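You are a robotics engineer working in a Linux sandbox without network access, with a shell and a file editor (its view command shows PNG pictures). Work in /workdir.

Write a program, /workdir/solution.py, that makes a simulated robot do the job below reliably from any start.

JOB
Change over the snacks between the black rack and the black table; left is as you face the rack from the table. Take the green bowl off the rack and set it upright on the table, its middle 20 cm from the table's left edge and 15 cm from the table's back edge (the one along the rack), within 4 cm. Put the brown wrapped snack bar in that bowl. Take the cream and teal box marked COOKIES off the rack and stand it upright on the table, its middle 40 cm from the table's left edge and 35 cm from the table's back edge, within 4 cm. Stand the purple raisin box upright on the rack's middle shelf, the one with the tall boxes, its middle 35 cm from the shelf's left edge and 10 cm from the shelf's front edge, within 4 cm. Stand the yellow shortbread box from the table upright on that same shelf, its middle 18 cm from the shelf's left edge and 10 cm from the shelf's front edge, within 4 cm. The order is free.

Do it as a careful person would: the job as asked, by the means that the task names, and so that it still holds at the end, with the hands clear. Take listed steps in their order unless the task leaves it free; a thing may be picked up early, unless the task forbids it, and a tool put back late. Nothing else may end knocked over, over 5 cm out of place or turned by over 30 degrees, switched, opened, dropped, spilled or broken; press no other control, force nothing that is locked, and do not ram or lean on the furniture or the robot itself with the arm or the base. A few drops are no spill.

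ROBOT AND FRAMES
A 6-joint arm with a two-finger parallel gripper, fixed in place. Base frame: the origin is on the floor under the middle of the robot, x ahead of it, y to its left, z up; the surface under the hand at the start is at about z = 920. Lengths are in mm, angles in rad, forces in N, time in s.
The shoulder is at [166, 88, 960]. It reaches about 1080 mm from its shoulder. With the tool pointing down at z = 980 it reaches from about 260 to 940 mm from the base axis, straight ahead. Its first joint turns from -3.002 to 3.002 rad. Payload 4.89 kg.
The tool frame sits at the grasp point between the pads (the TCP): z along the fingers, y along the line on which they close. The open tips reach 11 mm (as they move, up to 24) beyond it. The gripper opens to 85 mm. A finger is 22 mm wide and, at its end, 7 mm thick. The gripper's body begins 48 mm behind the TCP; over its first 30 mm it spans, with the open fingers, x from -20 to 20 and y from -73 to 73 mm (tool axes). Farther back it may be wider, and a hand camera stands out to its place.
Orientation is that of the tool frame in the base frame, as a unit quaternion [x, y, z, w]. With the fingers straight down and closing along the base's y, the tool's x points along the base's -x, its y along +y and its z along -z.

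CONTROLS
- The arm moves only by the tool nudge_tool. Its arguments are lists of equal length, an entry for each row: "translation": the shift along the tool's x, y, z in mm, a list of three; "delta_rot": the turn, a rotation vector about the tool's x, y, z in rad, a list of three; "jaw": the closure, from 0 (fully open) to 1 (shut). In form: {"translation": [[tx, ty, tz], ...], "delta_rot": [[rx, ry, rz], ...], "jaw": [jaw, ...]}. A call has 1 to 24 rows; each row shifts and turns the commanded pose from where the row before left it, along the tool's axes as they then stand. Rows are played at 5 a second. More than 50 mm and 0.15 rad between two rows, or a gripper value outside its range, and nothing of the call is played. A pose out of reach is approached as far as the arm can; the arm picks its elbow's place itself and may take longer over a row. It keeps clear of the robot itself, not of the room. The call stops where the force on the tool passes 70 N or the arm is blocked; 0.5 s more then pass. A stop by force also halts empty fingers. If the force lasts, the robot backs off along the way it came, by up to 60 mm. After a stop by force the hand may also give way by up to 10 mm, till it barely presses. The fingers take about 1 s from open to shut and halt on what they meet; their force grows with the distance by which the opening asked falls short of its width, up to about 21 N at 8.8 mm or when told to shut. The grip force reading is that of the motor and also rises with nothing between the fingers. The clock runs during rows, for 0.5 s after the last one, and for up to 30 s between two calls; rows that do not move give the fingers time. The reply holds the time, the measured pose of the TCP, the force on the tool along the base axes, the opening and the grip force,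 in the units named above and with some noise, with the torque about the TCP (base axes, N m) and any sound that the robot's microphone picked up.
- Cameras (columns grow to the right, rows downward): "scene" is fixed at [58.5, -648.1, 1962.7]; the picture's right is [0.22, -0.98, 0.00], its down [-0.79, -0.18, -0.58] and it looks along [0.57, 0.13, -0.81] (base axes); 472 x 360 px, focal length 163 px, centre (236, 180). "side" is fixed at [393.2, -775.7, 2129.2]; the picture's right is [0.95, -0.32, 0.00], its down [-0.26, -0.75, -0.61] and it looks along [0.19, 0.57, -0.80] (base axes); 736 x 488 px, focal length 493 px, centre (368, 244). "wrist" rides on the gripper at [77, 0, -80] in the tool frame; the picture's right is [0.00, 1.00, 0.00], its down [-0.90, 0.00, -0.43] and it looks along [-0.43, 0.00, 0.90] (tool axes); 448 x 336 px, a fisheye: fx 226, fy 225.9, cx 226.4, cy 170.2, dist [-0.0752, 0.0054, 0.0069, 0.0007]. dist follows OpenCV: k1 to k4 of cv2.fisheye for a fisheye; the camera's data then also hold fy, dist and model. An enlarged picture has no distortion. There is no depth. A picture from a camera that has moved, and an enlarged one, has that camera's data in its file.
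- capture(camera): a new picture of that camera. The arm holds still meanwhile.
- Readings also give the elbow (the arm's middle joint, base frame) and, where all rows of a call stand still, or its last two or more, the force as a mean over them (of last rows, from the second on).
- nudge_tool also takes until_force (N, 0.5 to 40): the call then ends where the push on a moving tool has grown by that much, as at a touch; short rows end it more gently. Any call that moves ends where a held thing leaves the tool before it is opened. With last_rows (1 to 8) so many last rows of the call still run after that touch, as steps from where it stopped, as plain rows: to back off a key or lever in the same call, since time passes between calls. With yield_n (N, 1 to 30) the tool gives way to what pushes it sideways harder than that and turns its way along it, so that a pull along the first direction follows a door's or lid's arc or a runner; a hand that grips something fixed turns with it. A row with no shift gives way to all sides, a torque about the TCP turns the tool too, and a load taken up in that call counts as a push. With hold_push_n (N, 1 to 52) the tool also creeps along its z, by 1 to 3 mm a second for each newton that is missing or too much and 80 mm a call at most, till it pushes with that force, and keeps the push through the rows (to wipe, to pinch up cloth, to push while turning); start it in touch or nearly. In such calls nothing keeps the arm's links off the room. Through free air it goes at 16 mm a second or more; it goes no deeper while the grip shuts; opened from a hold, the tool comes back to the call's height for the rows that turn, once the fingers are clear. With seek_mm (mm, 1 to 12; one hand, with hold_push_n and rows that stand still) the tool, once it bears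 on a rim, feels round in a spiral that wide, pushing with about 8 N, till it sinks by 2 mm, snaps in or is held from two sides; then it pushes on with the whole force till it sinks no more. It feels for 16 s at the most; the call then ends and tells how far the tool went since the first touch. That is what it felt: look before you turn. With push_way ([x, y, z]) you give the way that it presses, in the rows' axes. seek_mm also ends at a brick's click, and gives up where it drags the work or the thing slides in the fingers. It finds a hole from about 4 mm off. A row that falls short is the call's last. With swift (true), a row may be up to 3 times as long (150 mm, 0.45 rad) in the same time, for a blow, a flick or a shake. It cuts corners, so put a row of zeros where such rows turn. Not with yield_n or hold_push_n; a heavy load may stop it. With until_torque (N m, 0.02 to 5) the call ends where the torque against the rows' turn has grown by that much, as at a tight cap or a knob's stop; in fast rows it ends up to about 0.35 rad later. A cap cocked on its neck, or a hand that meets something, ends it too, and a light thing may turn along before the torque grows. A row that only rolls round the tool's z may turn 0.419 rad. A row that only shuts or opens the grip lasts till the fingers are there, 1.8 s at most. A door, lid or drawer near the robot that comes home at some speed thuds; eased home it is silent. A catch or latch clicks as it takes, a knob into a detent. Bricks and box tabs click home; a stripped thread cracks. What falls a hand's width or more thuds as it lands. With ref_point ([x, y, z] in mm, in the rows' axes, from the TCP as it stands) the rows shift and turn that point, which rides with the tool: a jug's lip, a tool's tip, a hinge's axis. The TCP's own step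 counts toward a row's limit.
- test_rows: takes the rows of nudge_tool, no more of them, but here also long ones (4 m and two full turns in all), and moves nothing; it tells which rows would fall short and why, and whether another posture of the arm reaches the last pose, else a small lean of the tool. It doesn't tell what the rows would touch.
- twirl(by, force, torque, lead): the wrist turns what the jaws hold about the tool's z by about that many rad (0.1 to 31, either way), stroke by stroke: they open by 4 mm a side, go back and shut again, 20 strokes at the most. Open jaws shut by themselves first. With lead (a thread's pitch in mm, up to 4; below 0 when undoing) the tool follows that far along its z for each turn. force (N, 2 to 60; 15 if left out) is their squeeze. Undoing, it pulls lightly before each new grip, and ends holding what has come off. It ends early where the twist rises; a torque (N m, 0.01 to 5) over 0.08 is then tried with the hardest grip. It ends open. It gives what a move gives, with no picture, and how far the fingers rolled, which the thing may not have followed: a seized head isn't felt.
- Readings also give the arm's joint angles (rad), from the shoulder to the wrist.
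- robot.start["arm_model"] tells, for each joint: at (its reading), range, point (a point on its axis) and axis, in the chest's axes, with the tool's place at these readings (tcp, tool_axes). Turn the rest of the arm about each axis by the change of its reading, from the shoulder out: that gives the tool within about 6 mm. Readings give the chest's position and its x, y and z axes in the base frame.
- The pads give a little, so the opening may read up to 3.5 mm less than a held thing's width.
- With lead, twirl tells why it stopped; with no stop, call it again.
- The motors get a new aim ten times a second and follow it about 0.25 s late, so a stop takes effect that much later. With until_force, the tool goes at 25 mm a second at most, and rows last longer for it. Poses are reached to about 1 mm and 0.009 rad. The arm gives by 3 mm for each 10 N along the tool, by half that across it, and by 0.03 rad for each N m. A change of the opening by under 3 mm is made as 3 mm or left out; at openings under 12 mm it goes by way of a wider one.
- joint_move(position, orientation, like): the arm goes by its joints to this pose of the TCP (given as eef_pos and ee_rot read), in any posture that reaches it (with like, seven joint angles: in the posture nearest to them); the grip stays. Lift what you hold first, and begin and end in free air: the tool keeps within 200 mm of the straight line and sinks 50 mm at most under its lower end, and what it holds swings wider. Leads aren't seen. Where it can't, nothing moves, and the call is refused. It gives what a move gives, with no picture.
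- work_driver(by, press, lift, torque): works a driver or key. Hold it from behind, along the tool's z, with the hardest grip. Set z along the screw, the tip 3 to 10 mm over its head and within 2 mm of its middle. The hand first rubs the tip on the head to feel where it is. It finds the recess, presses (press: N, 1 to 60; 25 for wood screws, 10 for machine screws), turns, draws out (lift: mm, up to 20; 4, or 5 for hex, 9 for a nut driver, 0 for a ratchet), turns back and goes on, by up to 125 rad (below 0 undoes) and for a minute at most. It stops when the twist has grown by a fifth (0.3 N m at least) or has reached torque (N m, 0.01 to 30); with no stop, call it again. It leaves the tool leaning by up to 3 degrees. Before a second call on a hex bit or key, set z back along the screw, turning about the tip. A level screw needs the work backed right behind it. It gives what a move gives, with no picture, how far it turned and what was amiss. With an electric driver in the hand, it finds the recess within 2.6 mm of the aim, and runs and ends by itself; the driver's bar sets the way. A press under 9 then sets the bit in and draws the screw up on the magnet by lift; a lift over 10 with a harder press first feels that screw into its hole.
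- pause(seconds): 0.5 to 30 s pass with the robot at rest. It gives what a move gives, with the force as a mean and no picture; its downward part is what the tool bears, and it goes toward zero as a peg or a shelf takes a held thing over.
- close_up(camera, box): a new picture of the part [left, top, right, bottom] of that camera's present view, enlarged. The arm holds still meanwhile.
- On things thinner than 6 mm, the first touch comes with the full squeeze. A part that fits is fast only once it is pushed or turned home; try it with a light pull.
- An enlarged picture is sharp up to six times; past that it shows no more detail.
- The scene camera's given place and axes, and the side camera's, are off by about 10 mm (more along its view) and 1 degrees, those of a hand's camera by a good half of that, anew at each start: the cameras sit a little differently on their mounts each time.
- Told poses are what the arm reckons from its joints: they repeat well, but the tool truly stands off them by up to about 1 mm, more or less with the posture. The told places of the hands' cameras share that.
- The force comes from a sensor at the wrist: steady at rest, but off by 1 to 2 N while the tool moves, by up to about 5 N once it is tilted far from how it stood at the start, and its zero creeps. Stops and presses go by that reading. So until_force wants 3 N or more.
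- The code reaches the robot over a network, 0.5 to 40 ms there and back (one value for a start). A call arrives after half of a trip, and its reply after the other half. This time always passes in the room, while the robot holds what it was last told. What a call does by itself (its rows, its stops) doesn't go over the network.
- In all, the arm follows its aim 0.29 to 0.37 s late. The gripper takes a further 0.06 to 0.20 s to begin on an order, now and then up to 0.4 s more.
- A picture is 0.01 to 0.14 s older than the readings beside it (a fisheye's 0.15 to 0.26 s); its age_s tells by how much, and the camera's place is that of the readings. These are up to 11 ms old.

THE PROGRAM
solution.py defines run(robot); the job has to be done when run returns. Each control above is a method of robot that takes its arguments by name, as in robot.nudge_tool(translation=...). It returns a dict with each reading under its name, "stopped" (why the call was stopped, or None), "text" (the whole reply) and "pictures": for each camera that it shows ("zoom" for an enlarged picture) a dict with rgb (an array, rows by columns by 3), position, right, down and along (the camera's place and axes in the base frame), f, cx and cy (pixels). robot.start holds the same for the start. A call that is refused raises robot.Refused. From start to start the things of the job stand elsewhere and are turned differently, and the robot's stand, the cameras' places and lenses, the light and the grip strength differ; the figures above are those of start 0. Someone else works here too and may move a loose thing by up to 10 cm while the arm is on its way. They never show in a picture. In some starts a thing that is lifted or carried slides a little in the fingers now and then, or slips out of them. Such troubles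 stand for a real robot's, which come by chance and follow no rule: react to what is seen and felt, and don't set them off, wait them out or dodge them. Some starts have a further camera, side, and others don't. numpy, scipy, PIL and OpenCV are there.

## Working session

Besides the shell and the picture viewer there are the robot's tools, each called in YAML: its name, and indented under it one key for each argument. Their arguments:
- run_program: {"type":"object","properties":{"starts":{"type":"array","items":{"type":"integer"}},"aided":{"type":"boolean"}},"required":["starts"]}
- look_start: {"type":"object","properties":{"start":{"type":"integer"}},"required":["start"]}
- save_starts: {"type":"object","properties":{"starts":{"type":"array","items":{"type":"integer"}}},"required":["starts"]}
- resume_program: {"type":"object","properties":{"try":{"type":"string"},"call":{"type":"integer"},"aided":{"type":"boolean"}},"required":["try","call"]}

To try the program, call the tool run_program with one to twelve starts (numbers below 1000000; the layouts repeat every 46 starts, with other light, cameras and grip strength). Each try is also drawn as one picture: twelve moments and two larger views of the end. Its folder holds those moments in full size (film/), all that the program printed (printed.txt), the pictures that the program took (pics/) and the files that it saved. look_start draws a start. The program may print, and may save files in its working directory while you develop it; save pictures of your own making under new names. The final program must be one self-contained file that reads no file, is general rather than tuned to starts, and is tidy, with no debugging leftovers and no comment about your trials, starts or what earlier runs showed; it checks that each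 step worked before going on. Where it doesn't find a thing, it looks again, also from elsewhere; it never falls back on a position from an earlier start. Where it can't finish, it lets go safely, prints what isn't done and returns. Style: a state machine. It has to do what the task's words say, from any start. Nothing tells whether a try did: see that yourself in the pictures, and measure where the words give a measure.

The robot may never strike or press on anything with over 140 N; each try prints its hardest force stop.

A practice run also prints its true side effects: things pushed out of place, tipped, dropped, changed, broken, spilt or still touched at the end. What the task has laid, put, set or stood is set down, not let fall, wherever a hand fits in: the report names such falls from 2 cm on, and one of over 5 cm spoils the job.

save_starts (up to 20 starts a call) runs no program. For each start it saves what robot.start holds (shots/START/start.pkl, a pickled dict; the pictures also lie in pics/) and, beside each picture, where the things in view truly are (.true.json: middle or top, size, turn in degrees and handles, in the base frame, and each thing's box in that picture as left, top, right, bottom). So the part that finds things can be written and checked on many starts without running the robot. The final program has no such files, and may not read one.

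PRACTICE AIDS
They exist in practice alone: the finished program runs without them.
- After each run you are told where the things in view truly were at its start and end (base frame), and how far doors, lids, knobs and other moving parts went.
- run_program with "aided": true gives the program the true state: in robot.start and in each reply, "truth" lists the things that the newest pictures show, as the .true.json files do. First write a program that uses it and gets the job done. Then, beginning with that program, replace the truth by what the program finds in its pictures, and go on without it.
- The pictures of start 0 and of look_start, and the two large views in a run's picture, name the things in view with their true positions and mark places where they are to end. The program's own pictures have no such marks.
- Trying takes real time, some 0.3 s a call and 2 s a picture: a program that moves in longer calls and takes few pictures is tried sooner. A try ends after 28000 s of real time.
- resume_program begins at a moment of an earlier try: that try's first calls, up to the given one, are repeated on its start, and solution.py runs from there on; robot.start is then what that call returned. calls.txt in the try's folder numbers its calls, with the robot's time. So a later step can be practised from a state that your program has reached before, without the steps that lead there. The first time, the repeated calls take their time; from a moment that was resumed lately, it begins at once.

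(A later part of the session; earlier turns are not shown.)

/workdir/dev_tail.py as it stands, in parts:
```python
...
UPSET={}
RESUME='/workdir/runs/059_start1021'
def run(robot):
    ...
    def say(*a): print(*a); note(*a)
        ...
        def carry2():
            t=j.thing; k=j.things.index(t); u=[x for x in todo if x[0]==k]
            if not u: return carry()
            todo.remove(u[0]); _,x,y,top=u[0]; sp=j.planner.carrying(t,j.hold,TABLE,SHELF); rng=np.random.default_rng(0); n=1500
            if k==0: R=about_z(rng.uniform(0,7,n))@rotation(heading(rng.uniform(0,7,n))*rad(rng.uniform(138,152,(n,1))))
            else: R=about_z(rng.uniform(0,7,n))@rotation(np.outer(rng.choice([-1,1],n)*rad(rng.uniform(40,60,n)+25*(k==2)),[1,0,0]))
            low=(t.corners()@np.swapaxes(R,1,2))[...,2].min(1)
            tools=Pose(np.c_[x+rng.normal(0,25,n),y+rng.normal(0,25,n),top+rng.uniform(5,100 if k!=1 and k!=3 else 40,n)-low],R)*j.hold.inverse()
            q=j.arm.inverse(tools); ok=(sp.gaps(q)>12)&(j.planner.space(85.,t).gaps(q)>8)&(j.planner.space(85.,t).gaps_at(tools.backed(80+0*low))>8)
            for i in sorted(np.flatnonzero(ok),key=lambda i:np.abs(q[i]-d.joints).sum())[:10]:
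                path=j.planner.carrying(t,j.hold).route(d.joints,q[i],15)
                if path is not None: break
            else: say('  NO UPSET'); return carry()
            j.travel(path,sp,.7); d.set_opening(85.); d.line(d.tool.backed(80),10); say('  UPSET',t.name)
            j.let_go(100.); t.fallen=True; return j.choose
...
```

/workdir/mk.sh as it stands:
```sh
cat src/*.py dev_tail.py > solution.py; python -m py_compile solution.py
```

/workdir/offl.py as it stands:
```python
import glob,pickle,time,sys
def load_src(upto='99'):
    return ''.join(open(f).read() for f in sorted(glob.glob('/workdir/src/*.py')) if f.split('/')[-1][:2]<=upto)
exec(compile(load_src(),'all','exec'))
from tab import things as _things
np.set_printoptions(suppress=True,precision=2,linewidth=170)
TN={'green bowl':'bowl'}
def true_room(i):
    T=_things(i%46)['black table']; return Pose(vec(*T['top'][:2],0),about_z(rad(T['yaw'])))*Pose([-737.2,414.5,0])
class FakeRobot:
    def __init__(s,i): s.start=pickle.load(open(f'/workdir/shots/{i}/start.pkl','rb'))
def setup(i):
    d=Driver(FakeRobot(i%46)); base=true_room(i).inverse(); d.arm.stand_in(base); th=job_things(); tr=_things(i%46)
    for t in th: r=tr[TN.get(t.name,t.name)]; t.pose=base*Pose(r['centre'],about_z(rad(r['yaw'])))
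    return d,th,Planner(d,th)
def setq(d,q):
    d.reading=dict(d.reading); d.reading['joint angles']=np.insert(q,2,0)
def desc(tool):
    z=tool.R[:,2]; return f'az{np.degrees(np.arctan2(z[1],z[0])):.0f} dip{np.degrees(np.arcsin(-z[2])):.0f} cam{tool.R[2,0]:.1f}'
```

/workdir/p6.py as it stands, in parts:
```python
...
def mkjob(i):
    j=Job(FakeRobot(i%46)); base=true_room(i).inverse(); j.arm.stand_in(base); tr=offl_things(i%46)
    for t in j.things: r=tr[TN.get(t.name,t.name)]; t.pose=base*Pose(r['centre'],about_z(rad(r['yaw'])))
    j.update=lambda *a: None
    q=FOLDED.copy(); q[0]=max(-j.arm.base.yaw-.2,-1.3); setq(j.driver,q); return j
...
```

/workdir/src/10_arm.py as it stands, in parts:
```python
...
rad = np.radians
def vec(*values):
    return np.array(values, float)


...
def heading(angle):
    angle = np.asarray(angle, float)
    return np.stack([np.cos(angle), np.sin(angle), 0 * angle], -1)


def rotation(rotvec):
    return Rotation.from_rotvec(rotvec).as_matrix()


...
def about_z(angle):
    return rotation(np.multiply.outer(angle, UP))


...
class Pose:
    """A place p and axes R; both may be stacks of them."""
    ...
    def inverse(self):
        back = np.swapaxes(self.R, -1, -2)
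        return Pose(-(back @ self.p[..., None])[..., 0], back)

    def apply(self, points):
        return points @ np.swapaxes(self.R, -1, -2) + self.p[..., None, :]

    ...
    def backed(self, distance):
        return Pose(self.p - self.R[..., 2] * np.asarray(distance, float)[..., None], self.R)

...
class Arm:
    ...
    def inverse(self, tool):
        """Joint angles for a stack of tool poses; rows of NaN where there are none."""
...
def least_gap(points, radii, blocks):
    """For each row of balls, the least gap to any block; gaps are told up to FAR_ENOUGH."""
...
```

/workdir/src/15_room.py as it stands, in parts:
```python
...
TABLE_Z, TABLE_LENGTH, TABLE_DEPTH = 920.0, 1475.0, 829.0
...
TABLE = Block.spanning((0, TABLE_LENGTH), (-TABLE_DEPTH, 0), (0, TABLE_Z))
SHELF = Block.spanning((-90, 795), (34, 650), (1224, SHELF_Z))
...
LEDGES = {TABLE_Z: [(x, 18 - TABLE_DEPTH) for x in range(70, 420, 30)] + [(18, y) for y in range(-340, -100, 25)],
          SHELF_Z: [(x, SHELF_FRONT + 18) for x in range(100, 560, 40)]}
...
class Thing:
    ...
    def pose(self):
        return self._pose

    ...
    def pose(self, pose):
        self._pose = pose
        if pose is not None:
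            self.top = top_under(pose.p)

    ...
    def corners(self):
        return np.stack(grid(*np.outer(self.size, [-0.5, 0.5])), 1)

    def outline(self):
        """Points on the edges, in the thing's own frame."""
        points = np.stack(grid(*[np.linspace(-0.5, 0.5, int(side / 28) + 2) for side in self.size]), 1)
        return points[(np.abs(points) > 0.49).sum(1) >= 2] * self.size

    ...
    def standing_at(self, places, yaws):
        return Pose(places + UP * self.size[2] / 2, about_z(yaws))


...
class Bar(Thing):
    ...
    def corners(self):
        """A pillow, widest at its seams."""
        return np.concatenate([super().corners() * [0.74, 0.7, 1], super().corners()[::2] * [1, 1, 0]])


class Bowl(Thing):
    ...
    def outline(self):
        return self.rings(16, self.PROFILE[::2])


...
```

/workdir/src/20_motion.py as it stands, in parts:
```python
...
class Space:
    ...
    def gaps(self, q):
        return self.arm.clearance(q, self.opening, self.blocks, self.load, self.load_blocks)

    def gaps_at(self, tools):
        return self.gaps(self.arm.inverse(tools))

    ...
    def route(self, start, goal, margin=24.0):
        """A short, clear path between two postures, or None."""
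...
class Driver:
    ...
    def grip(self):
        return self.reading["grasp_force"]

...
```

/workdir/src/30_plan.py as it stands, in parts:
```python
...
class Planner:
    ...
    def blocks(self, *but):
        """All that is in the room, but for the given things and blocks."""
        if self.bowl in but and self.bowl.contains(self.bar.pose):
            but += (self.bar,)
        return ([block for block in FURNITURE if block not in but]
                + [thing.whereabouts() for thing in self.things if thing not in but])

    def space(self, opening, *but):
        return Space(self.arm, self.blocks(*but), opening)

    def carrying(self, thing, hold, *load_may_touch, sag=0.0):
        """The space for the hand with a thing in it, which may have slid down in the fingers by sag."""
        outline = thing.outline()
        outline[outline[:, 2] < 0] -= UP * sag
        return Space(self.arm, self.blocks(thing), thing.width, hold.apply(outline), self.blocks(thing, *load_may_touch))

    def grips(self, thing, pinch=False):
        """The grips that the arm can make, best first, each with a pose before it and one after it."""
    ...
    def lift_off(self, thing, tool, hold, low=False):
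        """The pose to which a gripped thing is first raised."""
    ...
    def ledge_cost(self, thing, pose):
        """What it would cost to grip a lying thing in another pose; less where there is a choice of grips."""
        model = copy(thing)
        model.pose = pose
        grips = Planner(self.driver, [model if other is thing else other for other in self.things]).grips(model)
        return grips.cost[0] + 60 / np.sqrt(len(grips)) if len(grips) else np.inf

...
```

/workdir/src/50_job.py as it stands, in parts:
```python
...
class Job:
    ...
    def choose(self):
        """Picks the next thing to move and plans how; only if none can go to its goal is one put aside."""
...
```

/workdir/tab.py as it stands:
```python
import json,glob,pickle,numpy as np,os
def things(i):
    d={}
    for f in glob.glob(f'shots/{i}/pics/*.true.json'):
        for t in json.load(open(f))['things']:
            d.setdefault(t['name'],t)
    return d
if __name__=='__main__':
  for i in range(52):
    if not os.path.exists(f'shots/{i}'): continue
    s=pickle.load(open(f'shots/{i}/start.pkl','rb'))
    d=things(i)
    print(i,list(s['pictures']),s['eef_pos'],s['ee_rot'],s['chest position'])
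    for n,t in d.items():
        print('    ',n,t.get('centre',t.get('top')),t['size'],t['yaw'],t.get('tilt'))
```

View /workdir/runs/062_start1021/film.png

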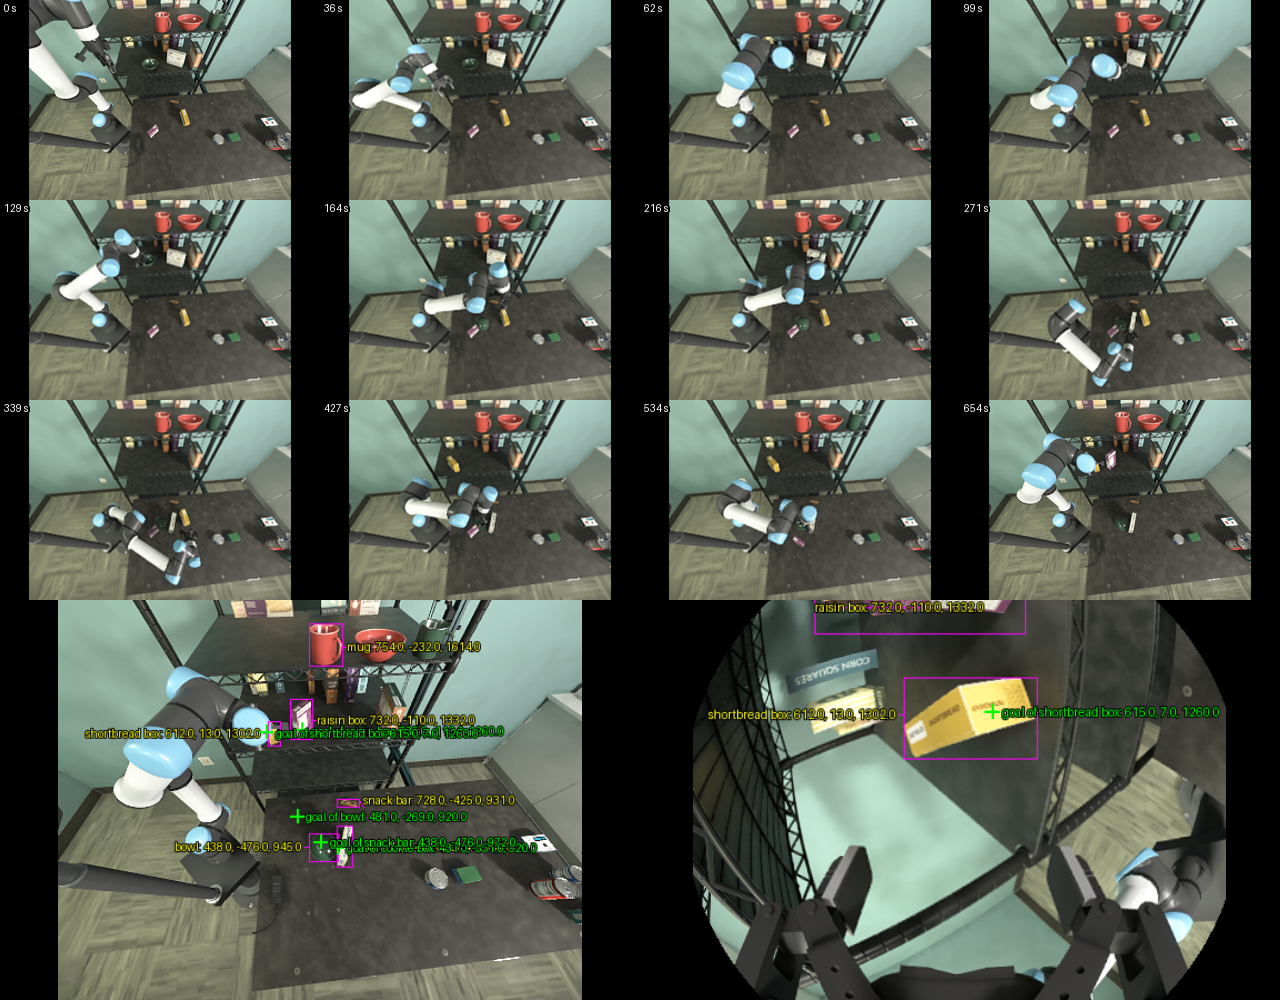

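```bash
cd /workdir && cat > g7.py <<'E'
from p6 import *
for l in eval(sys.argv[1]):
    j=mkjob(l); t=j.things[0]; P=j.planner; t.fallen=True; t.pose=Pose([317,-327,944.5],rotation([np.pi,0,0]))
    for o in j.things[1:]: o.pose=o.standing_at(vec(900,-300,920),0)
    print(l,j.arm.pivot.round(),np.degrees(j.arm.base.yaw).round(),[(s,round(P.ledge_cost(t,Pose([*s,944.5],t.pose.R)))) for s in LEDGES[TABLE_Z] if P.ledge_cost(t,Pose([*s,944.5],t.pose.R))<1e9])
E
python g7.py 'range(46)' | cut -c1-220; cat src/10_arm.py | sed -n 95,283p
```

```text
0 [-237. -358.  960.] 45.0 [((160, -811.0), 70), ((190, -811.0), 30), ((220, -811.0), 24), ((250, -811.0), 21), ((280, -811.0), 21), ((310, -811.0), 21), ((340, -811.0), 24), ((370, -811.0), 30), ((400, -811.0), 47)]
1 [-230. -440.  960.] 90.0 []
2 [-287. -358.  960.] 45.0 [((100, -811.0), 59), ((130, -811.0), 34), ((160, -811.0), 30), ((190, -811.0), 24), ((220, -811.0), 19), ((250, -811.0), 21), ((280, -811.0), 24), ((310, -811.0), 30), ((340, -811.0), 31), ((3
3 [-287. -357.  960.] 45.0 [((100, -811.0), 57), ((130, -811.0), 33), ((160, -811.0), 30), ((190, -811.0), 24), ((220, -811.0), 19), ((250, -811.0), 21), ((280, -811.0), 24), ((310, -811.0), 30), ((340, -811.0), 31), ((3
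4 [-280. -340.  960.] 90.0 []
5 [-337. -408.  960.] 45.0 [((70, -811.0), 35), ((100, -811.0), 24), ((130, -811.0), 24), ((160, -811.0), 21), ((190, -811.0), 19), ((220, -811.0), 17), ((250, -811.0), 19), ((280, -811.0), 21), ((310, -811.0), 21), ((34
6 [-287. -458.  960.] 45.0 [((70, -811.0), 60), ((100, -811.0), 38), ((130, -811.0), 28), ((160, -811.0), 24), ((190, -811.0), 21), ((220, -811.0), 19), ((250, -811.0), 17), ((280, -811.0), 16), ((310, -811.0), 15), ((34
7 [-220. -400.  960.] 0.0 [((370, -811.0), 47), ((400, -811.0), 35)]
8 [-287. -458.  960.] 45.0 [((70, -811.0), 59), ((100, -811.0), 38), ((130, -811.0), 28), ((160, -811.0), 24), ((190, -811.0), 21), ((220, -811.0), 19), ((250, -811.0), 17), ((280, -811.0), 16), ((310, -811.0), 15), ((34
9 [-287. -258.  960.] 45.0 []
10 [-338. -508.  960.] 45.0 [((70, -811.0), 24), ((100, -811.0), 21), ((130, -811.0), 21), ((160, -811.0), 19), ((190, -811.0), 19), ((220, -811.0), 16), ((250, -811.0), 15), ((280, -811.0), 15), ((310, -811.0), 17), ((3
11 [-287. -408.  960.] 45.0 [((100, -811.0), 62), ((130, -811.0), 30), ((160, -811.0), 24), ((190, -811.0), 21), ((220, -811.0), 19), ((250, -811.0), 19), ((280, -811.0), 17), ((310, -811.0), 19), ((340, -811.0), 21), ((
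12 [-287. -357.  960.] 45.0 [((100, -811.0), 57), ((130, -811.0), 33), ((160, -811.0), 30), ((190, -811.0), 24), ((220, -811.0), 19), ((250, -811.0), 21), ((280, -811.0), 24), ((310, -811.0), 30), ((340, -811.0), 31), ((
13 [-287. -458.  960.] 45.0 [((70, -811.0), 59), ((100, -811.0), 38), ((130, -811.0), 28), ((160, -811.0), 24), ((190, -811.0), 21), ((220, -811.0), 19), ((250, -811.0), 17), ((280, -811.0), 16), ((310, -811.0), 15), ((3
14 [-188. -358.  960.] 45.0 []
15 [-187. -458.  960.] 45.0 []
16 [-288. -458.  960.] 45.0 [((70, -811.0), 60), ((100, -811.0), 38), ((130, -811.0), 28), ((160, -811.0), 24), ((190, -811.0), 21), ((220, -811.0), 19), ((250, -811.0), 17), ((280, -811.0), 16), ((310, -811.0), 15), ((3
17 [-287. -458.  960.] 45.0 [((70, -811.0), 59), ((100, -811.0), 38), ((130, -811.0), 28), ((160, -811.0), 24), ((190, -811.0), 21), ((220, -811.0), 19), ((250, -811.0), 17), ((280, -811.0), 16), ((310, -811.0), 15), ((3
18 [-287. -458.  960.] 45.0 [((70, -811.0), 59), ((100, -811.0), 38), ((130, -811.0), 28), ((160, -811.0), 24), ((190, -811.0), 21), ((220, -811.0), 19), ((250, -811.0), 17), ((280, -811.0), 16), ((310, -811.0), 15), ((3
19 [-288. -359.  960.] 45.0 [((100, -811.0), 59), ((130, -811.0), 34), ((160, -811.0), 30), ((190, -811.0), 24), ((220, -811.0), 19), ((250, -811.0), 21), ((280, -811.0), 24), ((310, -811.0), 30), ((340, -811.0), 31), ((
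20 [-238. -308.  960.] 45.0 [((160, -811.0), 48), ((190, -811.0), 32), ((220, -811.0), 24), ((250, -811.0), 30), ((280, -811.0), 30), ((310, -811.0), 42)]
21 [-287. -359.  960.] 45.0 [((100, -811.0), 59), ((130, -811.0), 34), ((160, -811.0), 30), ((190, -811.0), 24), ((220, -811.0), 19), ((250, -811.0), 21), ((280, -811.0), 24), ((310, -811.0), 30), ((340, -811.0), 31), ((
22 [-237. -308.  960.] 45.0 [((160, -811.0), 50), ((190, -811.0), 33), ((220, -811.0), 24), ((250, -811.0), 30), ((280, -811.0), 30), ((310, -811.0), 42)]
23 [-287. -359.  960.] 45.0 [((100, -811.0), 59), ((130, -811.0), 34), ((160, -811.0), 30), ((190, -811.0), 24), ((220, -811.0), 19), ((250, -811.0), 21), ((280, -811.0), 24), ((310, -811.0), 30), ((340, -811.0), 31), ((
24 [-338. -358.  960.] 45.0 [((70, -811.0), 55), ((100, -811.0), 32), ((130, -811.0), 21), ((160, -811.0), 21), ((190, -811.0), 21), ((220, -811.0), 24), ((250, -811.0), 24), ((280, -811.0), 31), ((310, -811.0), 48)]
25 [-287. -359.  960.] 45.0 [((100, -811.0), 59), ((130, -811.0), 34), ((160, -811.0), 30), ((190, -811.0), 24), ((220, -811.0), 19), ((250, -811.0), 21), ((280, -811.0), 24), ((310, -811.0), 30), ((340, -811.0), 31), ((
26 [-280. -340.  960.] 90.0 []
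27 [-187. -458.  960.] 45.0 []
28 [-270. -499.  960.] 0.0 [((70, -811.0), 8), ((100, -811.0), 9), ((130, -811.0), 9), ((160, -811.0), 10), ((190, -811.0), 11), ((220, -811.0), 11), ((250, -811.0), 12), ((280, -811.0), 12), ((310, -811.0), 13), ((340, 
29 [-287. -458.  960.] 45.0 [((70, -811.0), 59), ((100, -811.0), 38), ((130, -811.0), 28), ((160, -811.0), 24), ((190, -811.0), 21), ((220, -811.0), 19), ((250, -811.0), 17), ((280, -811.0), 16), ((310, -811.0), 15), ((3
30 [-287. -359.  960.] 45.0 [((100, -811.0), 59), ((130, -811.0), 34), ((160, -811.0), 30), ((190, -811.0), 24), ((220, -811.0), 19), ((250, -811.0), 21), ((280, -811.0), 24), ((310, -811.0), 30), ((340, -811.0), 31), ((
31 [-187. -458.  960.] 45.0 []
32 [-237. -309.  960.] 45.0 [((160, -811.0), 50), ((190, -811.0), 33), ((220, -811.0), 24), ((250, -811.0), 30), ((280, -811.0), 30), ((310, -811.0), 42)]
33 [-287. -359.  960.] 45.0 [((100, -811.0), 59), ((130, -811.0), 34), ((160, -811.0), 30), ((190, -811.0), 24), ((220, -811.0), 19), ((250, -811.0), 21), ((280, -811.0), 24), ((310, -811.0), 30), ((340, -811.0), 31), ((
34 [-287. -408.  960.] 45.0 [((100, -811.0), 62), ((130, -811.0), 30), ((160, -811.0), 24), ((190, -811.0), 21), ((220, -811.0), 19), ((250, -811.0), 19), ((280, -811.0), 17), ((310, -811.0), 19), ((340, -811.0), 21), ((
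35 [-330. -340.  960.] 90.0 []
36 [-270. -500.  960.] 0.0 [((70, -811.0), 8), ((100, -811.0), 9), ((130, -811.0), 9), ((160, -811.0), 10), ((190, -811.0), 11), ((220, -811.0), 11), ((250, -811.0), 12), ((280, -811.0), 12), ((310, -811.0), 13), ((340, 
37 [-187. -458.  960.] 45.0 []
38 [-287. -357.  960.] 45.0 [((130, -811.0), 33), ((160, -811.0), 30), ((190, -811.0), 24), ((220, -811.0), 19), ((250, -811.0), 21), ((280, -811.0), 24), ((310, -811.0), 30), ((340, -811.0), 31), ((370, -811.0), 51)]
39 [-288. -408.  960.] 45.0 [((100, -811.0), 62), ((130, -811.0), 30), ((160, -811.0), 24), ((190, -811.0), 21), ((220, -811.0), 19), ((250, -811.0), 19), ((280, -811.0), 17), ((310, -811.0), 19), ((340, -811.0), 21), ((
40 [-237. -309.  960.] 45.0 [((160, -811.0), 50), ((190, -811.0), 33), ((220, -811.0), 24), ((250, -811.0), 30), ((280, -811.0), 30), ((310, -811.0), 42)]
41 [-220. -450.  960.] 0.0 [((280, -811.0), 50), ((310, -811.0), 38), ((340, -811.0), 29), ((370, -811.0), 22), ((400, -811.0), 19)]
42 [-188. -358.  960.] 45.0 []
43 [-237. -358.  960.] 45.0 [((160, -811.0), 70), ((190, -811.0), 30), ((220, -811.0), 24), ((250, -811.0), 21), ((280, -811.0), 21), ((310, -811.0), 21), ((340, -811.0), 24), ((370, -811.0), 30), ((400, -811.0), 47)]
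44 [-287. -308.  960.] 45.0 [((100, -811.0), 57), ((130, -811.0), 51), ((160, -811.0), 24), ((190, -811.0), 30), ((220, -811.0), 30), ((250, -811.0), 42), ((280, -811.0), 48)]
45 [-330. -441.  960.] 90.0 []

class Block:
    """A box that the robot keeps out of."""

    def __init__(self, pose, size):
        self.pose, self.half = pose, np.asarray(size, float) / 2

    @staticmethod
    def spanning(*ranges):
        ranges = np.array(ranges, float)
        return Block(Pose(ranges.mean(1)), ranges[:, 1] - ranges[:, 0])

    def beyond(self, local):
        return np.abs(local) - self.half

    def distance(self, points):
        out = self.beyond((points - self.pose.p) @ self.pose.R)
        deepest = np.maximum(np.maximum(out[..., 0], out[..., 1]), out[..., 2])
        np.maximum(out, 0, out=out)
        return np.sqrt(np.einsum("...i,...i", out, out)) + np.minimum(deepest, 0)

    def crosses(self, eye, points):
        """True for the points that the block hides from an eye."""
        start, way = (eye - self.pose.p) @ self.pose.R, (points - eye) @ self.pose.R + 1e-9
        one, other = (-self.half - start) / way, (self.half - start) / way
        enter, leave = np.minimum(one, other).max(-1), np.maximum(one, other).min(-1)
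        return (enter < leave) & (enter > 0) & (enter < 1 - 4 / np.linalg.norm(way, axis=-1))


class Drum(Block):
    """An upright cylinder that the robot keeps out of."""

    def beyond(self, local):
        out = np.abs(local) - self.half
        out[..., 0], out[..., 1] = np.hypot(local[..., 0], local[..., 1]) - self.half[0], -1e3
        return out


# ----------------------------------------------------------------------------
# The arm: kinematics, and its shape as balls (x, y, z, radius)
# ----------------------------------------------------------------------------
UPPER_ARM, FOREARM, SIDE_STEP, WRIST_LINK, HAND_LENGTH = 425.0, 392.0, 134.0, 100.0, 242.0
FULL_OPENING, PRESS_OPENING = 85.0, 30.0
FOLDED = vec(0, -0.7, 1.65, 1.05, np.pi / 2, 0)
CAMERA_ON_HAND = Pose([77, 0, -80], np.array([[0, 1, 0], [-0.902, 0, -0.431], [-0.431, 0, 0.902]]).T)


def tip_reach(opening):
    """How far the finger tips stand beyond the TCP."""
    return np.interp(opening, [0, 20, 40, 60, 85], [24.5, 24.5, 23, 19.5, 11])


def hand_balls(opening):
    """The gripper with its camera in the tool frame."""
    tip, half = tip_reach(opening), opening / 2
    elbow = np.interp(opening, [0, 40, 85], [55, 59, 65])
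    balls = [(0, 0, -112, 40), (0, 0, -132, 40), (0, 0, -158, 42), (0, 0, -185, 41), (0, 0, -212, 41),
             (-43, 0, -94, 20), (-43, 0, -112, 20), (82, 0, -100, 22), (55, 0, -112, 12), (0, 0, -86, 30)]
    for side in (-1, 1):
        balls += [(x, side * y, -58, 10) for x in (-10, 10) for y in (6, 18)]
        balls += [(x, side * (half + 4), tip - 4, 4) for x in (-7, 7)]
        balls += [(x, side * (half + 7), tip - z, 7) for x in (-4, 4) for z in (14, 26)]
        balls += [(0, side * (half + 12), tip - 44, 14), (0, side * (half + 19), tip - 54, 14),
                  (0, side * (half + 19 + elbow) / 2, (tip - 54 - 88) / 2, 14), (0, side * elbow, -88, 14),
                  (0, side * 34, -76, 19)]
    return np.array(balls, float)


class Arm:
    def __init__(self, start):
        model = start["arm_model"]
        self.low, self.high = np.delete(np.array(model["range"], float), 2, axis=0).T
        self.pivot_on_base = vec(*start["chest position"]) + model["point"][0]
        self.stuck_at = []
        self.stand_in(Pose(np.zeros(3)))

    def stand_in(self, base):
        """From now on work in the frame in which the robot's base has this pose."""
        self.base = base
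        self.pivot = base.apply(self.pivot_on_base[None])[0]
        self.own_blocks = [Block(base * Pose([-62, -178, 1120]), [62, 62, 660]),
                           Block(base * Pose([-55, -172, 1530]), [160, 160, 170]),
                           Block(base * Pose([20, -50, 500]), [300, 360, 620])]

    def links(self, q):
        q = np.atleast_2d(q)
        out, left = heading(q[:, 0] + self.base.yaw), heading(q[:, 0] + self.base.yaw + np.pi / 2)

        def leaning(angle):
            return out * np.sin(angle)[:, None] + UP * np.cos(angle)[:, None]

        elbow = self.pivot + UPPER_ARM * leaning(q[:, 1])
        wrist = elbow + FOREARM * leaning(q[:, 1] + q[:, 2])
        pitch = q[:, 1] + q[:, 2] - q[:, 3]
        link = leaning(pitch + np.pi / 2)
        z = -leaning(pitch) * np.sin(q[:, 4:5]) + left * np.cos(q[:, 4:5])
        x = -link * np.cos(q[:, 5:]) - np.cross(z, link) * np.sin(q[:, 5:])
        tcp = wrist + SIDE_STEP * left + WRIST_LINK * link + HAND_LENGTH * z
        return left, elbow, wrist, link, Pose(tcp, np.stack([x, np.cross(z, x), z], -1))

    def forward(self, q):
        tool = self.links(q)[-1]
        return tool if np.ndim(q) == 2 else tool[0]

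    def inverse(self, tool):
        """Joint angles for a stack of tool poses; rows of NaN where there are none."""
        p, R = np.reshape(tool.p, (-1, 3)), np.reshape(tool.R, (-1, 3, 3))
        x, z = R[..., 0], R[..., 2]
        centre = p - HAND_LENGTH * z - self.pivot
        with np.errstate(invalid="ignore", divide="ignore"):
            turn = np.arctan2(centre[:, 1], centre[:, 0]) - np.arcsin(SIDE_STEP / np.hypot(*centre.T[:2]))
            out, left = heading(turn), heading(turn + np.pi / 2)
            q5 = np.arccos(np.clip((z * left).sum(1), -1, 1))
            pitch = np.arctan2(-(z * out).sum(1), -z[:, 2])
            link = out * np.cos(pitch)[:, None] - UP * np.sin(pitch)[:, None]
            wrist = centre - WRIST_LINK * link
            far, high = (wrist * out).sum(1), wrist[:, 2]
            q3 = np.arccos((far ** 2 + high ** 2 - UPPER_ARM ** 2 - FOREARM ** 2) / (2 * UPPER_ARM * FOREARM))
            q2 = np.arctan2(far, high) - np.arctan2(FOREARM * np.sin(q3), UPPER_ARM + FOREARM * np.cos(q3))
            middle = (self.low[3] + self.high[3]) / 2
            q4 = wrap(q2 + q3 - pitch - middle) + middle
            q6 = np.arctan2(-(x * np.cross(z, link)).sum(1), -(x * link).sum(1))
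            q = np.stack([wrap(turn - self.base.yaw), q2, q3, q4, q5, q6], 1)
            q[~self.within_range(q)] = np.nan
        return q

    def within_range(self, q):
        """True where the joints are off their stops and the arm is neither singular nor folded on to itself."""
        inside = ((q > self.low + 0.04) & (q < self.high - 0.04)).all(1)
        wrist_out = (UPPER_ARM * np.sin(q[:, 1]) + FOREARM * np.sin(q[:, 1] + q[:, 2])
                     + WRIST_LINK * np.cos(q[:, 1] + q[:, 2] - q[:, 3]))
        return inside & (q[:, 2] > 0.14) & (q[:, 2] < 2.72) & (np.abs(np.sin(q[:, 4])) > 0.25) & (wrist_out > 90)

    def clearance(self, q, opening, blocks, load=None, load_blocks=None):
        """The least gap between the robot (with the points of a load) and the blocks or itself."""
        q = np.atleast_2d(q)
        gaps = np.full(len(q), -np.inf)
        valid = np.flatnonzero(np.isfinite(q).all(1))
        for first in range(0, len(valid), 400):
            part = valid[first:first + 400]
            gaps[part] = self._clearance(q[part], opening, blocks, load, load_blocks)
        for posture in self.stuck_at:
            gaps = np.fmin(gaps, 0.1 * np.abs((q - posture) * JOINT_LEVERS).sum(1) - 10)
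        return gaps

    def _clearance(self, q, opening, blocks, load, load_blocks):
        left, elbow, wrist, link, tool = self.links(q)
        shoulder = np.broadcast_to(self.pivot, elbow.shape)
        centre = tool.p - HAND_LENGTH * tool.R[..., 2]
        rods = [(shoulder + 138 * left, elbow + 138 * left, 48, 9), (elbow + 14 * left, elbow + 210 * left, 66, 5),
                (elbow + 7 * left, wrist + 7 * left, 43, 11), (wrist - 22 * left, wrist + 100 * left, 43, 5),
                (centre - 123 * link, centre - 30 * link, 43, 4), (centre - 26 * tool.R[..., 2], centre, 43, 2)]
        centres = [a[:, None] + np.linspace(0, 1, n)[:, None] * (b - a)[:, None] for a, b, _, n in rods]
        radii = [np.full(n, float(radius)) for _, _, radius, n in rods]
        hand = hand_balls(opening)
        outer, outer_radii = tool.apply(hand[:, :3]), hand[:, 3]
        points, sizes = np.concatenate(centres + [outer], 1), np.concatenate(radii + [outer_radii])
        gap = least_gap(points, sizes, blocks + self.own_blocks)
        if TABLE in blocks:
            # The shoulder's cap keeps to its circle, so a smaller gap will do for it.
            gap = np.minimum(gap, 2.5 * (TABLE.distance(shoulder + 180 * left) - 60))
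        if load is not None:
            carried = tool.apply(load)
            gap = np.minimum(gap, least_gap(carried, 0, (blocks if load_blocks is None else load_blocks)))
            outer, outer_radii = np.concatenate([outer, carried], 1), np.concatenate([outer_radii, 0 * load[:, 0]])
        own = [(shoulder - 160 * UP, shoulder, 70), (shoulder, shoulder + 150 * left, 65)] + [r[:3] for r in rods[:3]]
        for a, b, radius in own:
            gap = np.minimum(gap, (distance_to_rod(outer, a, b) - outer_radii).min(1) - radius)
        for a, b, radius in own[:3]:
            gap = np.minimum(gap, distance_to_rod(np.concatenate(centres[3:], 1), a, b).min(1) - 43 - radius + 10)
        return gap


def least_gap(points, radii, blocks):
    """For each row of balls, the least gap to any block; gaps are told up to FAR_ENOUGH."""
    gap = np.full(len(points), FAR_ENOUGH)
    reach = np.max(radii) + FAR_ENOUGH
    low, high = points.min((0, 1)) - reach, points.max((0, 1)) + reach
    for block in blocks:
        extent = np.abs(block.pose.R) @ block.half
        if (block.pose.p + extent > low).all() and (block.pose.p - extent < high).all():
            gap = np.minimum(gap, (block.distance(points) - radii).min(1))
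    return gap


def distance_to_rod(points, a, b):
    along, offset = (b - a)[:, None], points - a[:, None]
    share = np.clip((offset * along).sum(-1) / (along * along).sum(-1), 0, 1)
    return np.linalg.norm(offset - share[..., None] * along, axis=-1)
```

```bash
cd /workdir && python - <<'E'
import re
s=open('dev_tail.py').read()
s=re.sub(r"(?m)^RESUME=.*","RESUME=None",s)
s=re.sub(r"(?m)^UPSET=.*","UPSET={'all':[(0,330,-450,TABLE_Z)]}",s)
s=s.replace("n=1500","n=6000").replace("rad(rng.uniform(138,152,(n,1)))","rad(rng.uniform(130,150,(n,1)))").replace("top+rng.uniform(5,100 if k!=1 and k!=3 else 40,n)-low","top+rng.uniform(5,[190,40,100,40][k],n)-low")
s=s.replace("key=lambda i:np.abs(q[i]-d.joints).sum())[:10]","key=lambda i:np.abs(q[i]-d.joints).sum()+tools.p[i,2]/20)[:10]").replace("else: say('  NO UPSET')","else: say('  NO UPSET',ok.sum())")
open('dev_tail.py','w').write(s)
E
sh mk.sh; cat > g8.py <<'E'
from p6 import *
for l in (6,10,34,12):
    j=mkjob(l); j.choose(); t=j.thing; j.hold=j.plan.grip.hold; k=0; x,y,top=330,-450,TABLE_Z; d=j.driver
    setq(d,j.arm.inverse(j.planner.lift_off(t,j.plan.grip.tool,j.hold))[0])
    sp=j.planner.carrying(t,j.hold,TABLE,SHELF); rng=np.random.default_rng(0); n=6000
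    R=about_z(rng.uniform(0,7,n))@rotation(heading(rng.uniform(0,7,n))*rad(rng.uniform(130,150,(n,1))))
    low=(t.corners()@np.swapaxes(R,1,2))[...,2].min(1); h=rng.uniform(5,190,n)
    tools=Pose(np.c_[x+rng.normal(0,25,n),y+rng.normal(0,25,n),top+h-low],R)*j.hold.inverse()
    q=j.arm.inverse(tools); ok=(sp.gaps(q)>12)&(j.planner.space(85.,t).gaps(q)>8)&(j.planner.space(85.,t).gaps_at(tools.backed(80+0*low))>8)
    print(l,t.name,ok.sum())
    for i in sorted(np.flatnonzero(ok),key=lambda i:np.abs(q[i]-d.joints).sum()+tools.p[i,2]/20)[:3]:
        print('  ',h[i],np.degrees(np.arccos(R[i,2,2])),j.planner.carrying(t,j.hold).route(d.joints,q[i],15) is not None)
E
python g8.py
```

```text
6 green bowl 93
   42.1956328368791 131.0765960348538 True
   53.873311024734626 137.16154398773347 True
   83.50248391018991 137.8841832679922 True
10 green bowl 81
   19.372953658092882 130.00753032682823 True
   38.935313405657524 132.38741180248365 True
   54.29640549952612 133.18580128976447 True
34 green bowl 123
   42.4587243246969 132.41975720767005 True
   51.12295829593246 131.81895571849165 True
   60.798621500614345 134.01289710691967 True
12 green bowl 65
   42.1956328368791 131.0765960348538 True
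   53.873311024734626 137.16154398773347 True
   78.52966369548116 137.2082708880994 True
```

run_program:
  starts: [6,10,34]
  aided: true

```text
start 6: the program ran to its end; ended at 610 s after 263 calls; force stops 0; side effects: none; picture: runs/063_start6/film.png
truly, at the start (base frame, mm): bowl middle [963.0, 114.0, 1290.0], turned -79.0 degrees; black table top [815.0, -694.0, 920.0], turned -45.0 degrees; cookie box middle [1001.0, -144.0, 1327.0], turned 19.0 degrees; raisin box middle [501.0, -254.0, 987.0], turned -9.0 degrees; rack's box shelf top [1083.0, 118.0, 1265.0], turned -45.0 degrees; shortbread box middle [828.0, -415.0, 957.0], turned 58.0 degrees; snack bar middle [771.0, -174.0, 931.0], turned 55.0 degrees
truly, at the end (base frame, mm): bowl middle [622.0, -126.0, 945.0], turned 143.0 degrees; black table top [815.0, -694.0, 920.0], turned -45.0 degrees; cookie box middle [618.0, -408.0, 982.0], turned 35.0 degrees; raisin box middle [877.0, 31.0, 1332.0], turned -165.0 degrees; rack's box shelf top [1083.0, 118.0, 1265.0], turned -45.0 degrees; shortbread box middle [750.0, 156.0, 1302.0], turned 86.0 degrees; snack bar middle [615.0, -125.0, 959.0], turned 0.0 degrees; mug middle [896.0, -90.0, 1614.0], turned -98.0 degrees; bowl middle [1018.0, -197.0, 1602.0], turned -45.0 degrees; kettle corn box middle [1152.0, -255.0, 1345.0], turned 41.0 degrees
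truly, parts that move: left table drawer slides from 0 (shut) to 330 (open) mm: 0 at the start, 0 to 0 on the way, 0 at the end
  UPSET green bowl
   inhand 25 carry cooki dc 31 [-12.  -0.   2.] tilt 11 err [-1. -0.  0.] true tilt 11
The cookie box has shifted in the fingers.
  rolled [ 3. 17. 26.] left [-1.  1. 13.] [ 0.4 -1.5 -2. ] None
  PLAY take stopped in row 3: the held thing left the tool; the commande [ 564.6 -262.2  955.2] aim [ 564.6 -262.1  954.9] 
   inhand 40 lift raisi dc 38 [36.  1.  7.] tilt 1 err [-2.  0.  4.] true tilt 1
The raisin box has shifted in the fingers.
   inhand 41 carry raisi dc 26 [-17.   0. -14.] tilt 5 err [-25.   2.  -7.] true tilt 5
The raisin box has shifted in the fingers.
   inhand 42 carry raisi dc 0 [0. 0. 0.] tilt 4 err [-29.   3. -14.] true tilt 1
   inhand 43 set_down raisi dc 37 [28.  0. 16.] tilt 1 err [-1.  3.  2.] true tilt 0
The raisin box has shifted in the fingers.
  down raisin box dz 34
All done.
t 610 real 486 pics 60 room [ 4.6  0.9 -0.1]

start 10: the program ran to its end; ended at 880 s after 394 calls; force stops 0; side effects: none; picture: runs/063_start10/film.png
truly, at the start (base frame, mm): bowl middle [1018.0, 126.0, 1290.0], turned -41.0 degrees; black table top [886.0, -694.0, 920.0], turned -45.0 degrees; cookie box middle [1100.0, -106.0, 1327.0], turned 120.0 degrees; raisin box middle [571.0, -314.0, 987.0], turned 125.0 degrees; rack's box shelf top [1154.0, 118.0, 1265.0], turned -45.0 degrees; shortbread box middle [863.0, -438.0, 957.0], turned 45.0 degrees; snack bar middle [795.0, -66.0, 931.0], turned -35.0 degrees
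truly, at the end (base frame, mm): bowl middle [1103.0, 159.0, 1290.0], turned -39.0 degrees; black table top [886.0, -694.0, 920.0], turned -45.0 degrees; cookie box middle [697.0, -408.0, 982.0], turned -135.0 degrees; raisin box middle [945.0, 29.0, 1332.0], turned -164.0 degrees; rack's box shelf top [1154.0, 118.0, 1265.0], turned -45.0 degrees; shortbread box middle [826.0, 151.0, 1302.0], turned 75.0 degrees; snack bar middle [431.0, -501.0, 931.0], turned -45.0 degrees; mug middle [967.0, -90.0, 1614.0], turned -98.0 degrees; bowl middle [1088.0, -197.0, 1602.0], turned -45.0 degrees
truly, parts that move: pastry box flap turns from 0 (shut) to 170 (open) degrees: -0 at the start, -0 to -0 on the way, -0 at the end; left table drawer slides from 0 (shut) to 330 (open) mm: 0 at the start, 0 to 0 on the way, 0 at the end
  follow 13 green bowl [33. 80.  0.] err [-44.6 -79.5   0. ]
The green bowl is not where it was.
  STROKE [ 474.8  149.8 1327. ] 166.0 [ 378.9  190.1 1335.4] [[-0.79, 0.21, 0.57], [0.61, 0.27, 0.75], [-0.0, 0.94, -0.34]]
Not done: green bowl, snack bar
t 880 real 823 pics 88 room [ 0.4 -0.9 -0.1]

start 34: the program ran to its end; ended at 597 s after 254 calls; force stops 0; side effects: none; picture: runs/063_start34/film.png
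truly, at the start (base frame, mm): bowl middle [862.0, 38.0, 1290.0], turned 105.0 degrees; black table top [780.0, -729.0, 920.0], turned -45.0 degrees; cookie box middle [966.0, -179.0, 1327.0], turned 19.0 degrees; raisin box middle [441.0, -316.0, 987.0], turned -60.0 degrees; rack's box shelf top [1048.0, 83.0, 1265.0], turned -45.0 degrees; shortbread box middle [757.0, -473.0, 957.0], turned 45.0 degrees; snack bar middle [737.0, -220.0, 931.0], turned 29.0 degrees
truly, at the end (base frame, mm): bowl middle [587.0, -159.0, 945.0], turned -42.0 degrees; black table top [780.0, -729.0, 920.0], turned -45.0 degrees; cookie box middle [584.0, -443.0, 982.0], turned 35.0 degrees; raisin box middle [837.0, -5.0, 1332.0], turned 35.0 degrees; rack's box shelf top [1048.0, 83.0, 1265.0], turned -45.0 degrees; shortbread box middle [717.0, 115.0, 1302.0], turned 85.0 degrees; snack bar middle [578.0, -158.0, 959.0], turned 0.0 degrees; mug middle [861.0, -126.0, 1614.0], turned -98.0 degrees; bowl middle [982.0, -232.0, 1602.0], turned -45.0 degrees
  UPSET green bowl
All done.
t 596 real 478 pics 59 room [3.5 2.3 0.1]
```

```bash
cd /workdir && grep -E "PLAN|bowl|STROKE" runs/063_start10/notes.txt | cut -c1-140; cat p7.py
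```

```text
[84]   search 10 green bowl 3 merit 1.90 [ 252.  257. 1290.] yaw 0 tilt 0 err [ 0.1 -0.8  0. ]
[103]   search 12 green bowl 2 merit 1.85 [ 252.  258. 1290.] yaw 0 tilt 0 err [ 0.7 -0.4  0. ]
[103] PLAN green bowl az75 dip42 cam-0.0 cost30 lowFalse to [ 200. -150.  944.]
[113]   follow 13 green bowl [33. 80.  0.] err [-44.6 -79.5   0. ]
[133]   search 15 green bowl 2 merit 1.79 [ 288.  342. 1290.] yaw 0 tilt 0 err [-0.2  0.3  0. ]
[150]   search 17 green bowl 2 merit 1.78 [ 288.  342. 1290.] yaw 0 tilt 0 err [-0.2  0.3  0. ]
[168]   STROKE [ 474.8  149.8 1327. ] 166.0 [ 378.9  190.1 1335.4] [[-0.79, 0.21, 0.57], [0.61, 0.27, 0.75], [-0.0, 0.94, -0.34]]
[244]   search 26 green bowl 2 merit 1.86 [ 288.  340. 1290.] yaw 0 tilt 0 err [-1.2 -1.   0. ]
[244] PLAN cookie box az50 dip18 cam1.0 cost118 lowTrue to [ 300.  135. 1327.]
[321]   search 31 green bowl 2 merit 1.76 [ 288.  340. 1290.] yaw 0 tilt 0 err [-1.2 -1.   0. ]
[321] PLAN cookie box az67 dip15 cam1.0 cost26 lowFalse to [ 400. -350.  982.]
[396]   search 39 green bowl 2 merit 1.81 [ 290.  340. 1290.] yaw 0 tilt 0 err [ 1.1 -1.3  0. ]
[416] PLAN shortbread box az90 dip30 cam0.9 cost24 lowFalse to [  99.  139. 1302.]
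[493]   search 49 green bowl 2 merit 1.81 [ 290.  340. 1290.] yaw 0 tilt 0 err [ 1.1 -1.3  0. ]
[507] PLAN raisin box az-10 dip24 cam-0.9 cost6 lowFalse to [ 269.  139. 1332.]
[588]   search 59 green bowl 2 merit 1.93 [ 287.  342. 1290.] yaw 0 tilt 0 err [-1.7  0.5  0. ]
[600] PLAN snack bar az10 dip90 cam-0.0 cost1 lowFalse to [ 280. -510.  930.]
[659]   search 66 green bowl 2 merit 1.95 [ 288.  342. 1290.] yaw 0 tilt 0 err [-0.2  0.3  0. ]
[659] PLAN snack bar az-0 dip90 cam-0.0 cost0 lowFalse to [ 280. -600.  930.]
[715]   search 71 green bowl 2 merit 1.90 [ 288.  342. 1290.] yaw 0 tilt 0 err [-0.2  0.3  0. ]
[715] PLAN snack bar az0 dip90 cam-0.0 cost0 lowFalse to [ 280. -510.  930.]
[774]   search 76 green bowl 2 merit 1.94 [ 288.  343. 1290.] yaw 0 tilt 0 err [-0.   1.8  0. ]
[774] PLAN snack bar az0 dip90 cam-0.0 cost0 lowFalse to [ 280. -600.  930.]
[832]   search 81 green bowl 2 merit 1.97 [ 288.  346. 1290.] yaw 0 tilt 0 err [0.1 4.3 0. ]
from p6 import *
rng=np.random.default_rng(int(sys.argv[2]))
for i in eval(sys.argv[1]):
  for k in eval(sys.argv[3]):
    j=mkjob(i); st={'done':False}
    def hook(j):
        t=j.thing
        if st['done'] or t is not j.things[k]: return False
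        for _ in range(200):
            p=Pose(t.pose.p+heading(rng.uniform(0,7))*rng.uniform(50,100),about_z(rng.uniform(-.25,.25))@t.pose.R)
            pts=p.apply(t.outline())
            if least_gap(pts[None],0,j.planner.blocks(t,TABLE,SHELF))[0]<15: continue
            if (t.on_shelf and pts[:,1].min()<45) or (not t.on_shelf and (pts[:,1].max()>-5 or pts[:,0].min()<5)): continue
            t.pose=p; st['done']=True; st['p']=p; return True
    s=play(j,hook)
    print(f'{i}:',j.things[k].name[:3],j.arm.pivot[:2].round(),st.get('p') and (st['p'].p[:2].round(),round(np.degrees(wrap(st['p'].yaw,np.pi)))),s,flush=True)
```

View /workdir/runs/063_start10/film.png

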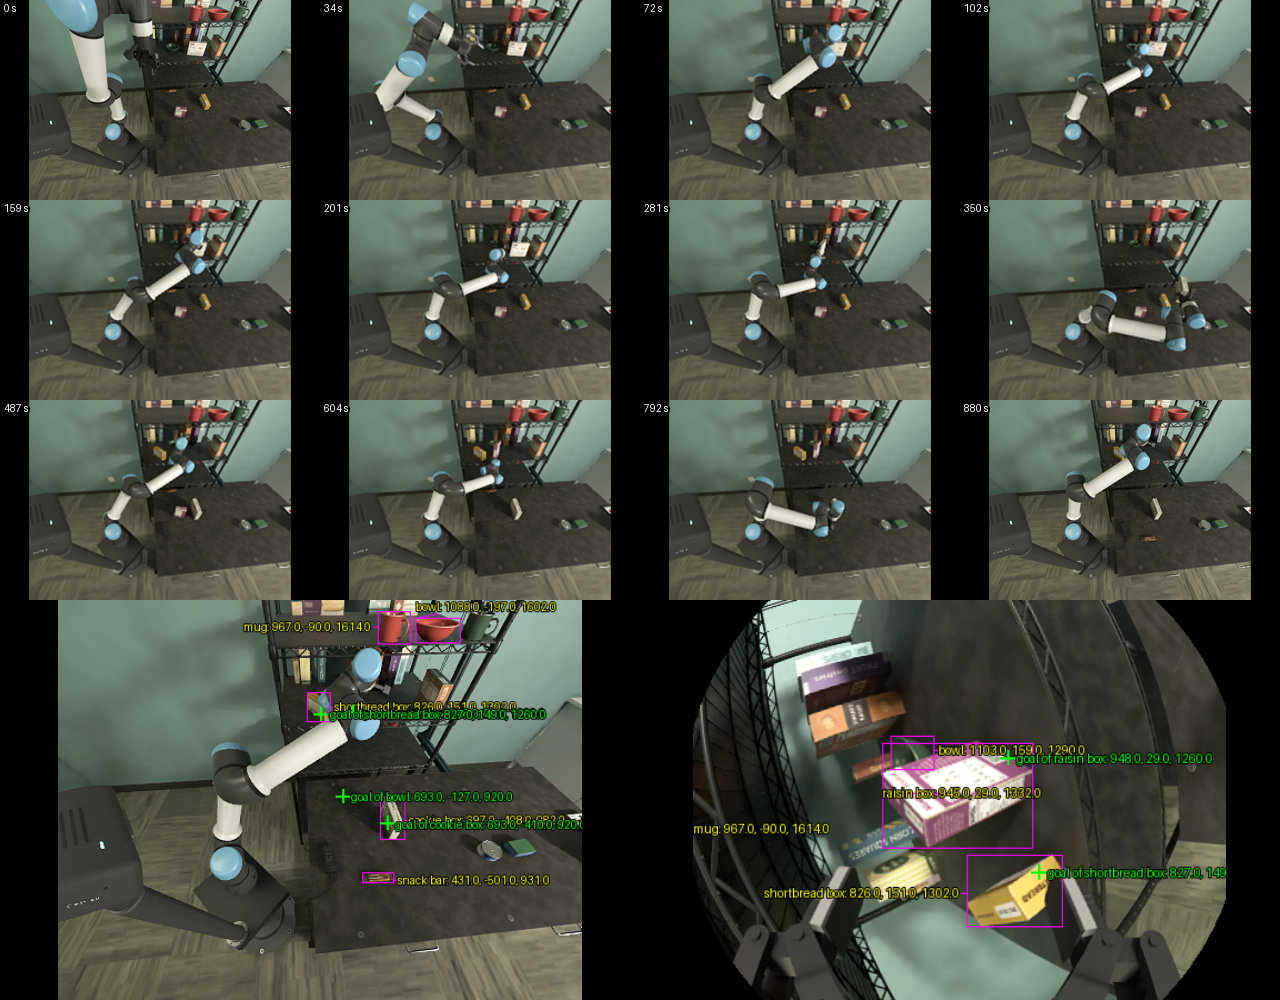

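```bash
cd /workdir && cat > g9.py <<'E'
from p6 import *
rng=np.random.default_rng(0); bad=0; n=0
for l in eval(sys.argv[1]):
    j=mkjob(l); t=j.things[0]; P=j.planner; p0=t.pose; out=[]; m=0
    for az in rad(np.arange(0,360,30)):
        p=Pose(p0.p+heading(az)*90,p0.R); pts=p.apply(t.outline())
        if least_gap(pts[None],0,P.blocks(t,TABLE,SHELF))[0]<5 or pts[:,1].min()<40: continue
        t.pose=p; m+=1; g=P.grips(t)
        if not len(g): out.append((int(np.degrees(az)+.5),int(np.linalg.norm((p.p-j.arm.pivot)[:2]))))
    n+=m; bad+=len(out)
    if out: print(l,j.arm.pivot[:2].round(),p0.p[:2].round(),m,out,flush=True)
print(bad,n)
E
python g9.py 'range(46)'; for r in runs/05[0-9]_* runs/06*; do grep -h -A1 "^  follow" $r/printed.txt 2>/dev/null | grep -B1 "is not where" | grep follow | head -1 | sed "s|^|$r |" | cut -c1-100; done
```

```text
0 380
runs/051_start1023   follow 35 cookie box None err [  6.1 -40.2   0.9]
runs/051_start148   follow 13 green bowl [85. 20.  0.] err [-89.8 -13.6   0. ]
runs/052_start105   follow 18 green bowl [51.  9.  0.] err [39.7 36.7  0. ]
runs/053_start0   follow 18 cookie box None err [-0.9  1.5  0.7]
runs/054_start230   follow 18 cookie box [ 52. -71.   0.] err None
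runs/054_start231   follow 29 shortbread box [-41. -82.   0.] err None
runs/054_start238   follow 59 shortbread box None err None
runs/054_start240   follow 53 green bowl [-73.  17.   0.] err None
runs/054_start241   follow 26 shortbread box [-60. -28.   0.] err None
runs/055_start243   follow 13 green bowl [69. 35.  0.] err None
runs/055_start244   follow 18 cookie box None err None
runs/055_start245   follow 13 green bowl [ 55. -64.   0.] err None
runs/055_start253   follow 13 green bowl [-67.  33.   0.] err None
runs/057_start41   follow 38 shortbread box [56. 14.  0.] err [-16.8  54.    8.1]
runs/058_start259   follow 13 green bowl [88. 48.  0.] err None
runs/058_start265   follow 34 raisin box [  5. -13.   0.] err None
runs/059_start1021   follow 30 green bowl None err None
runs/059_start266   follow 50 green bowl None err None
runs/059_start271   follow 26 shortbread box [12. 92.  0.] err None
runs/059_start272   follow 13 green bowl [ 63. -46.   0.] err None
runs/059_start275   follow 13 green bowl [-73. -60.   0.] err None
runs/060_start2   follow 13 green bowl [38. 49.  0.] err [-43.4 -46.5   0. ]
runs/063_start10   follow 13 green bowl [33. 80.  0.] err [-44.6 -79.5   0. ]
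```

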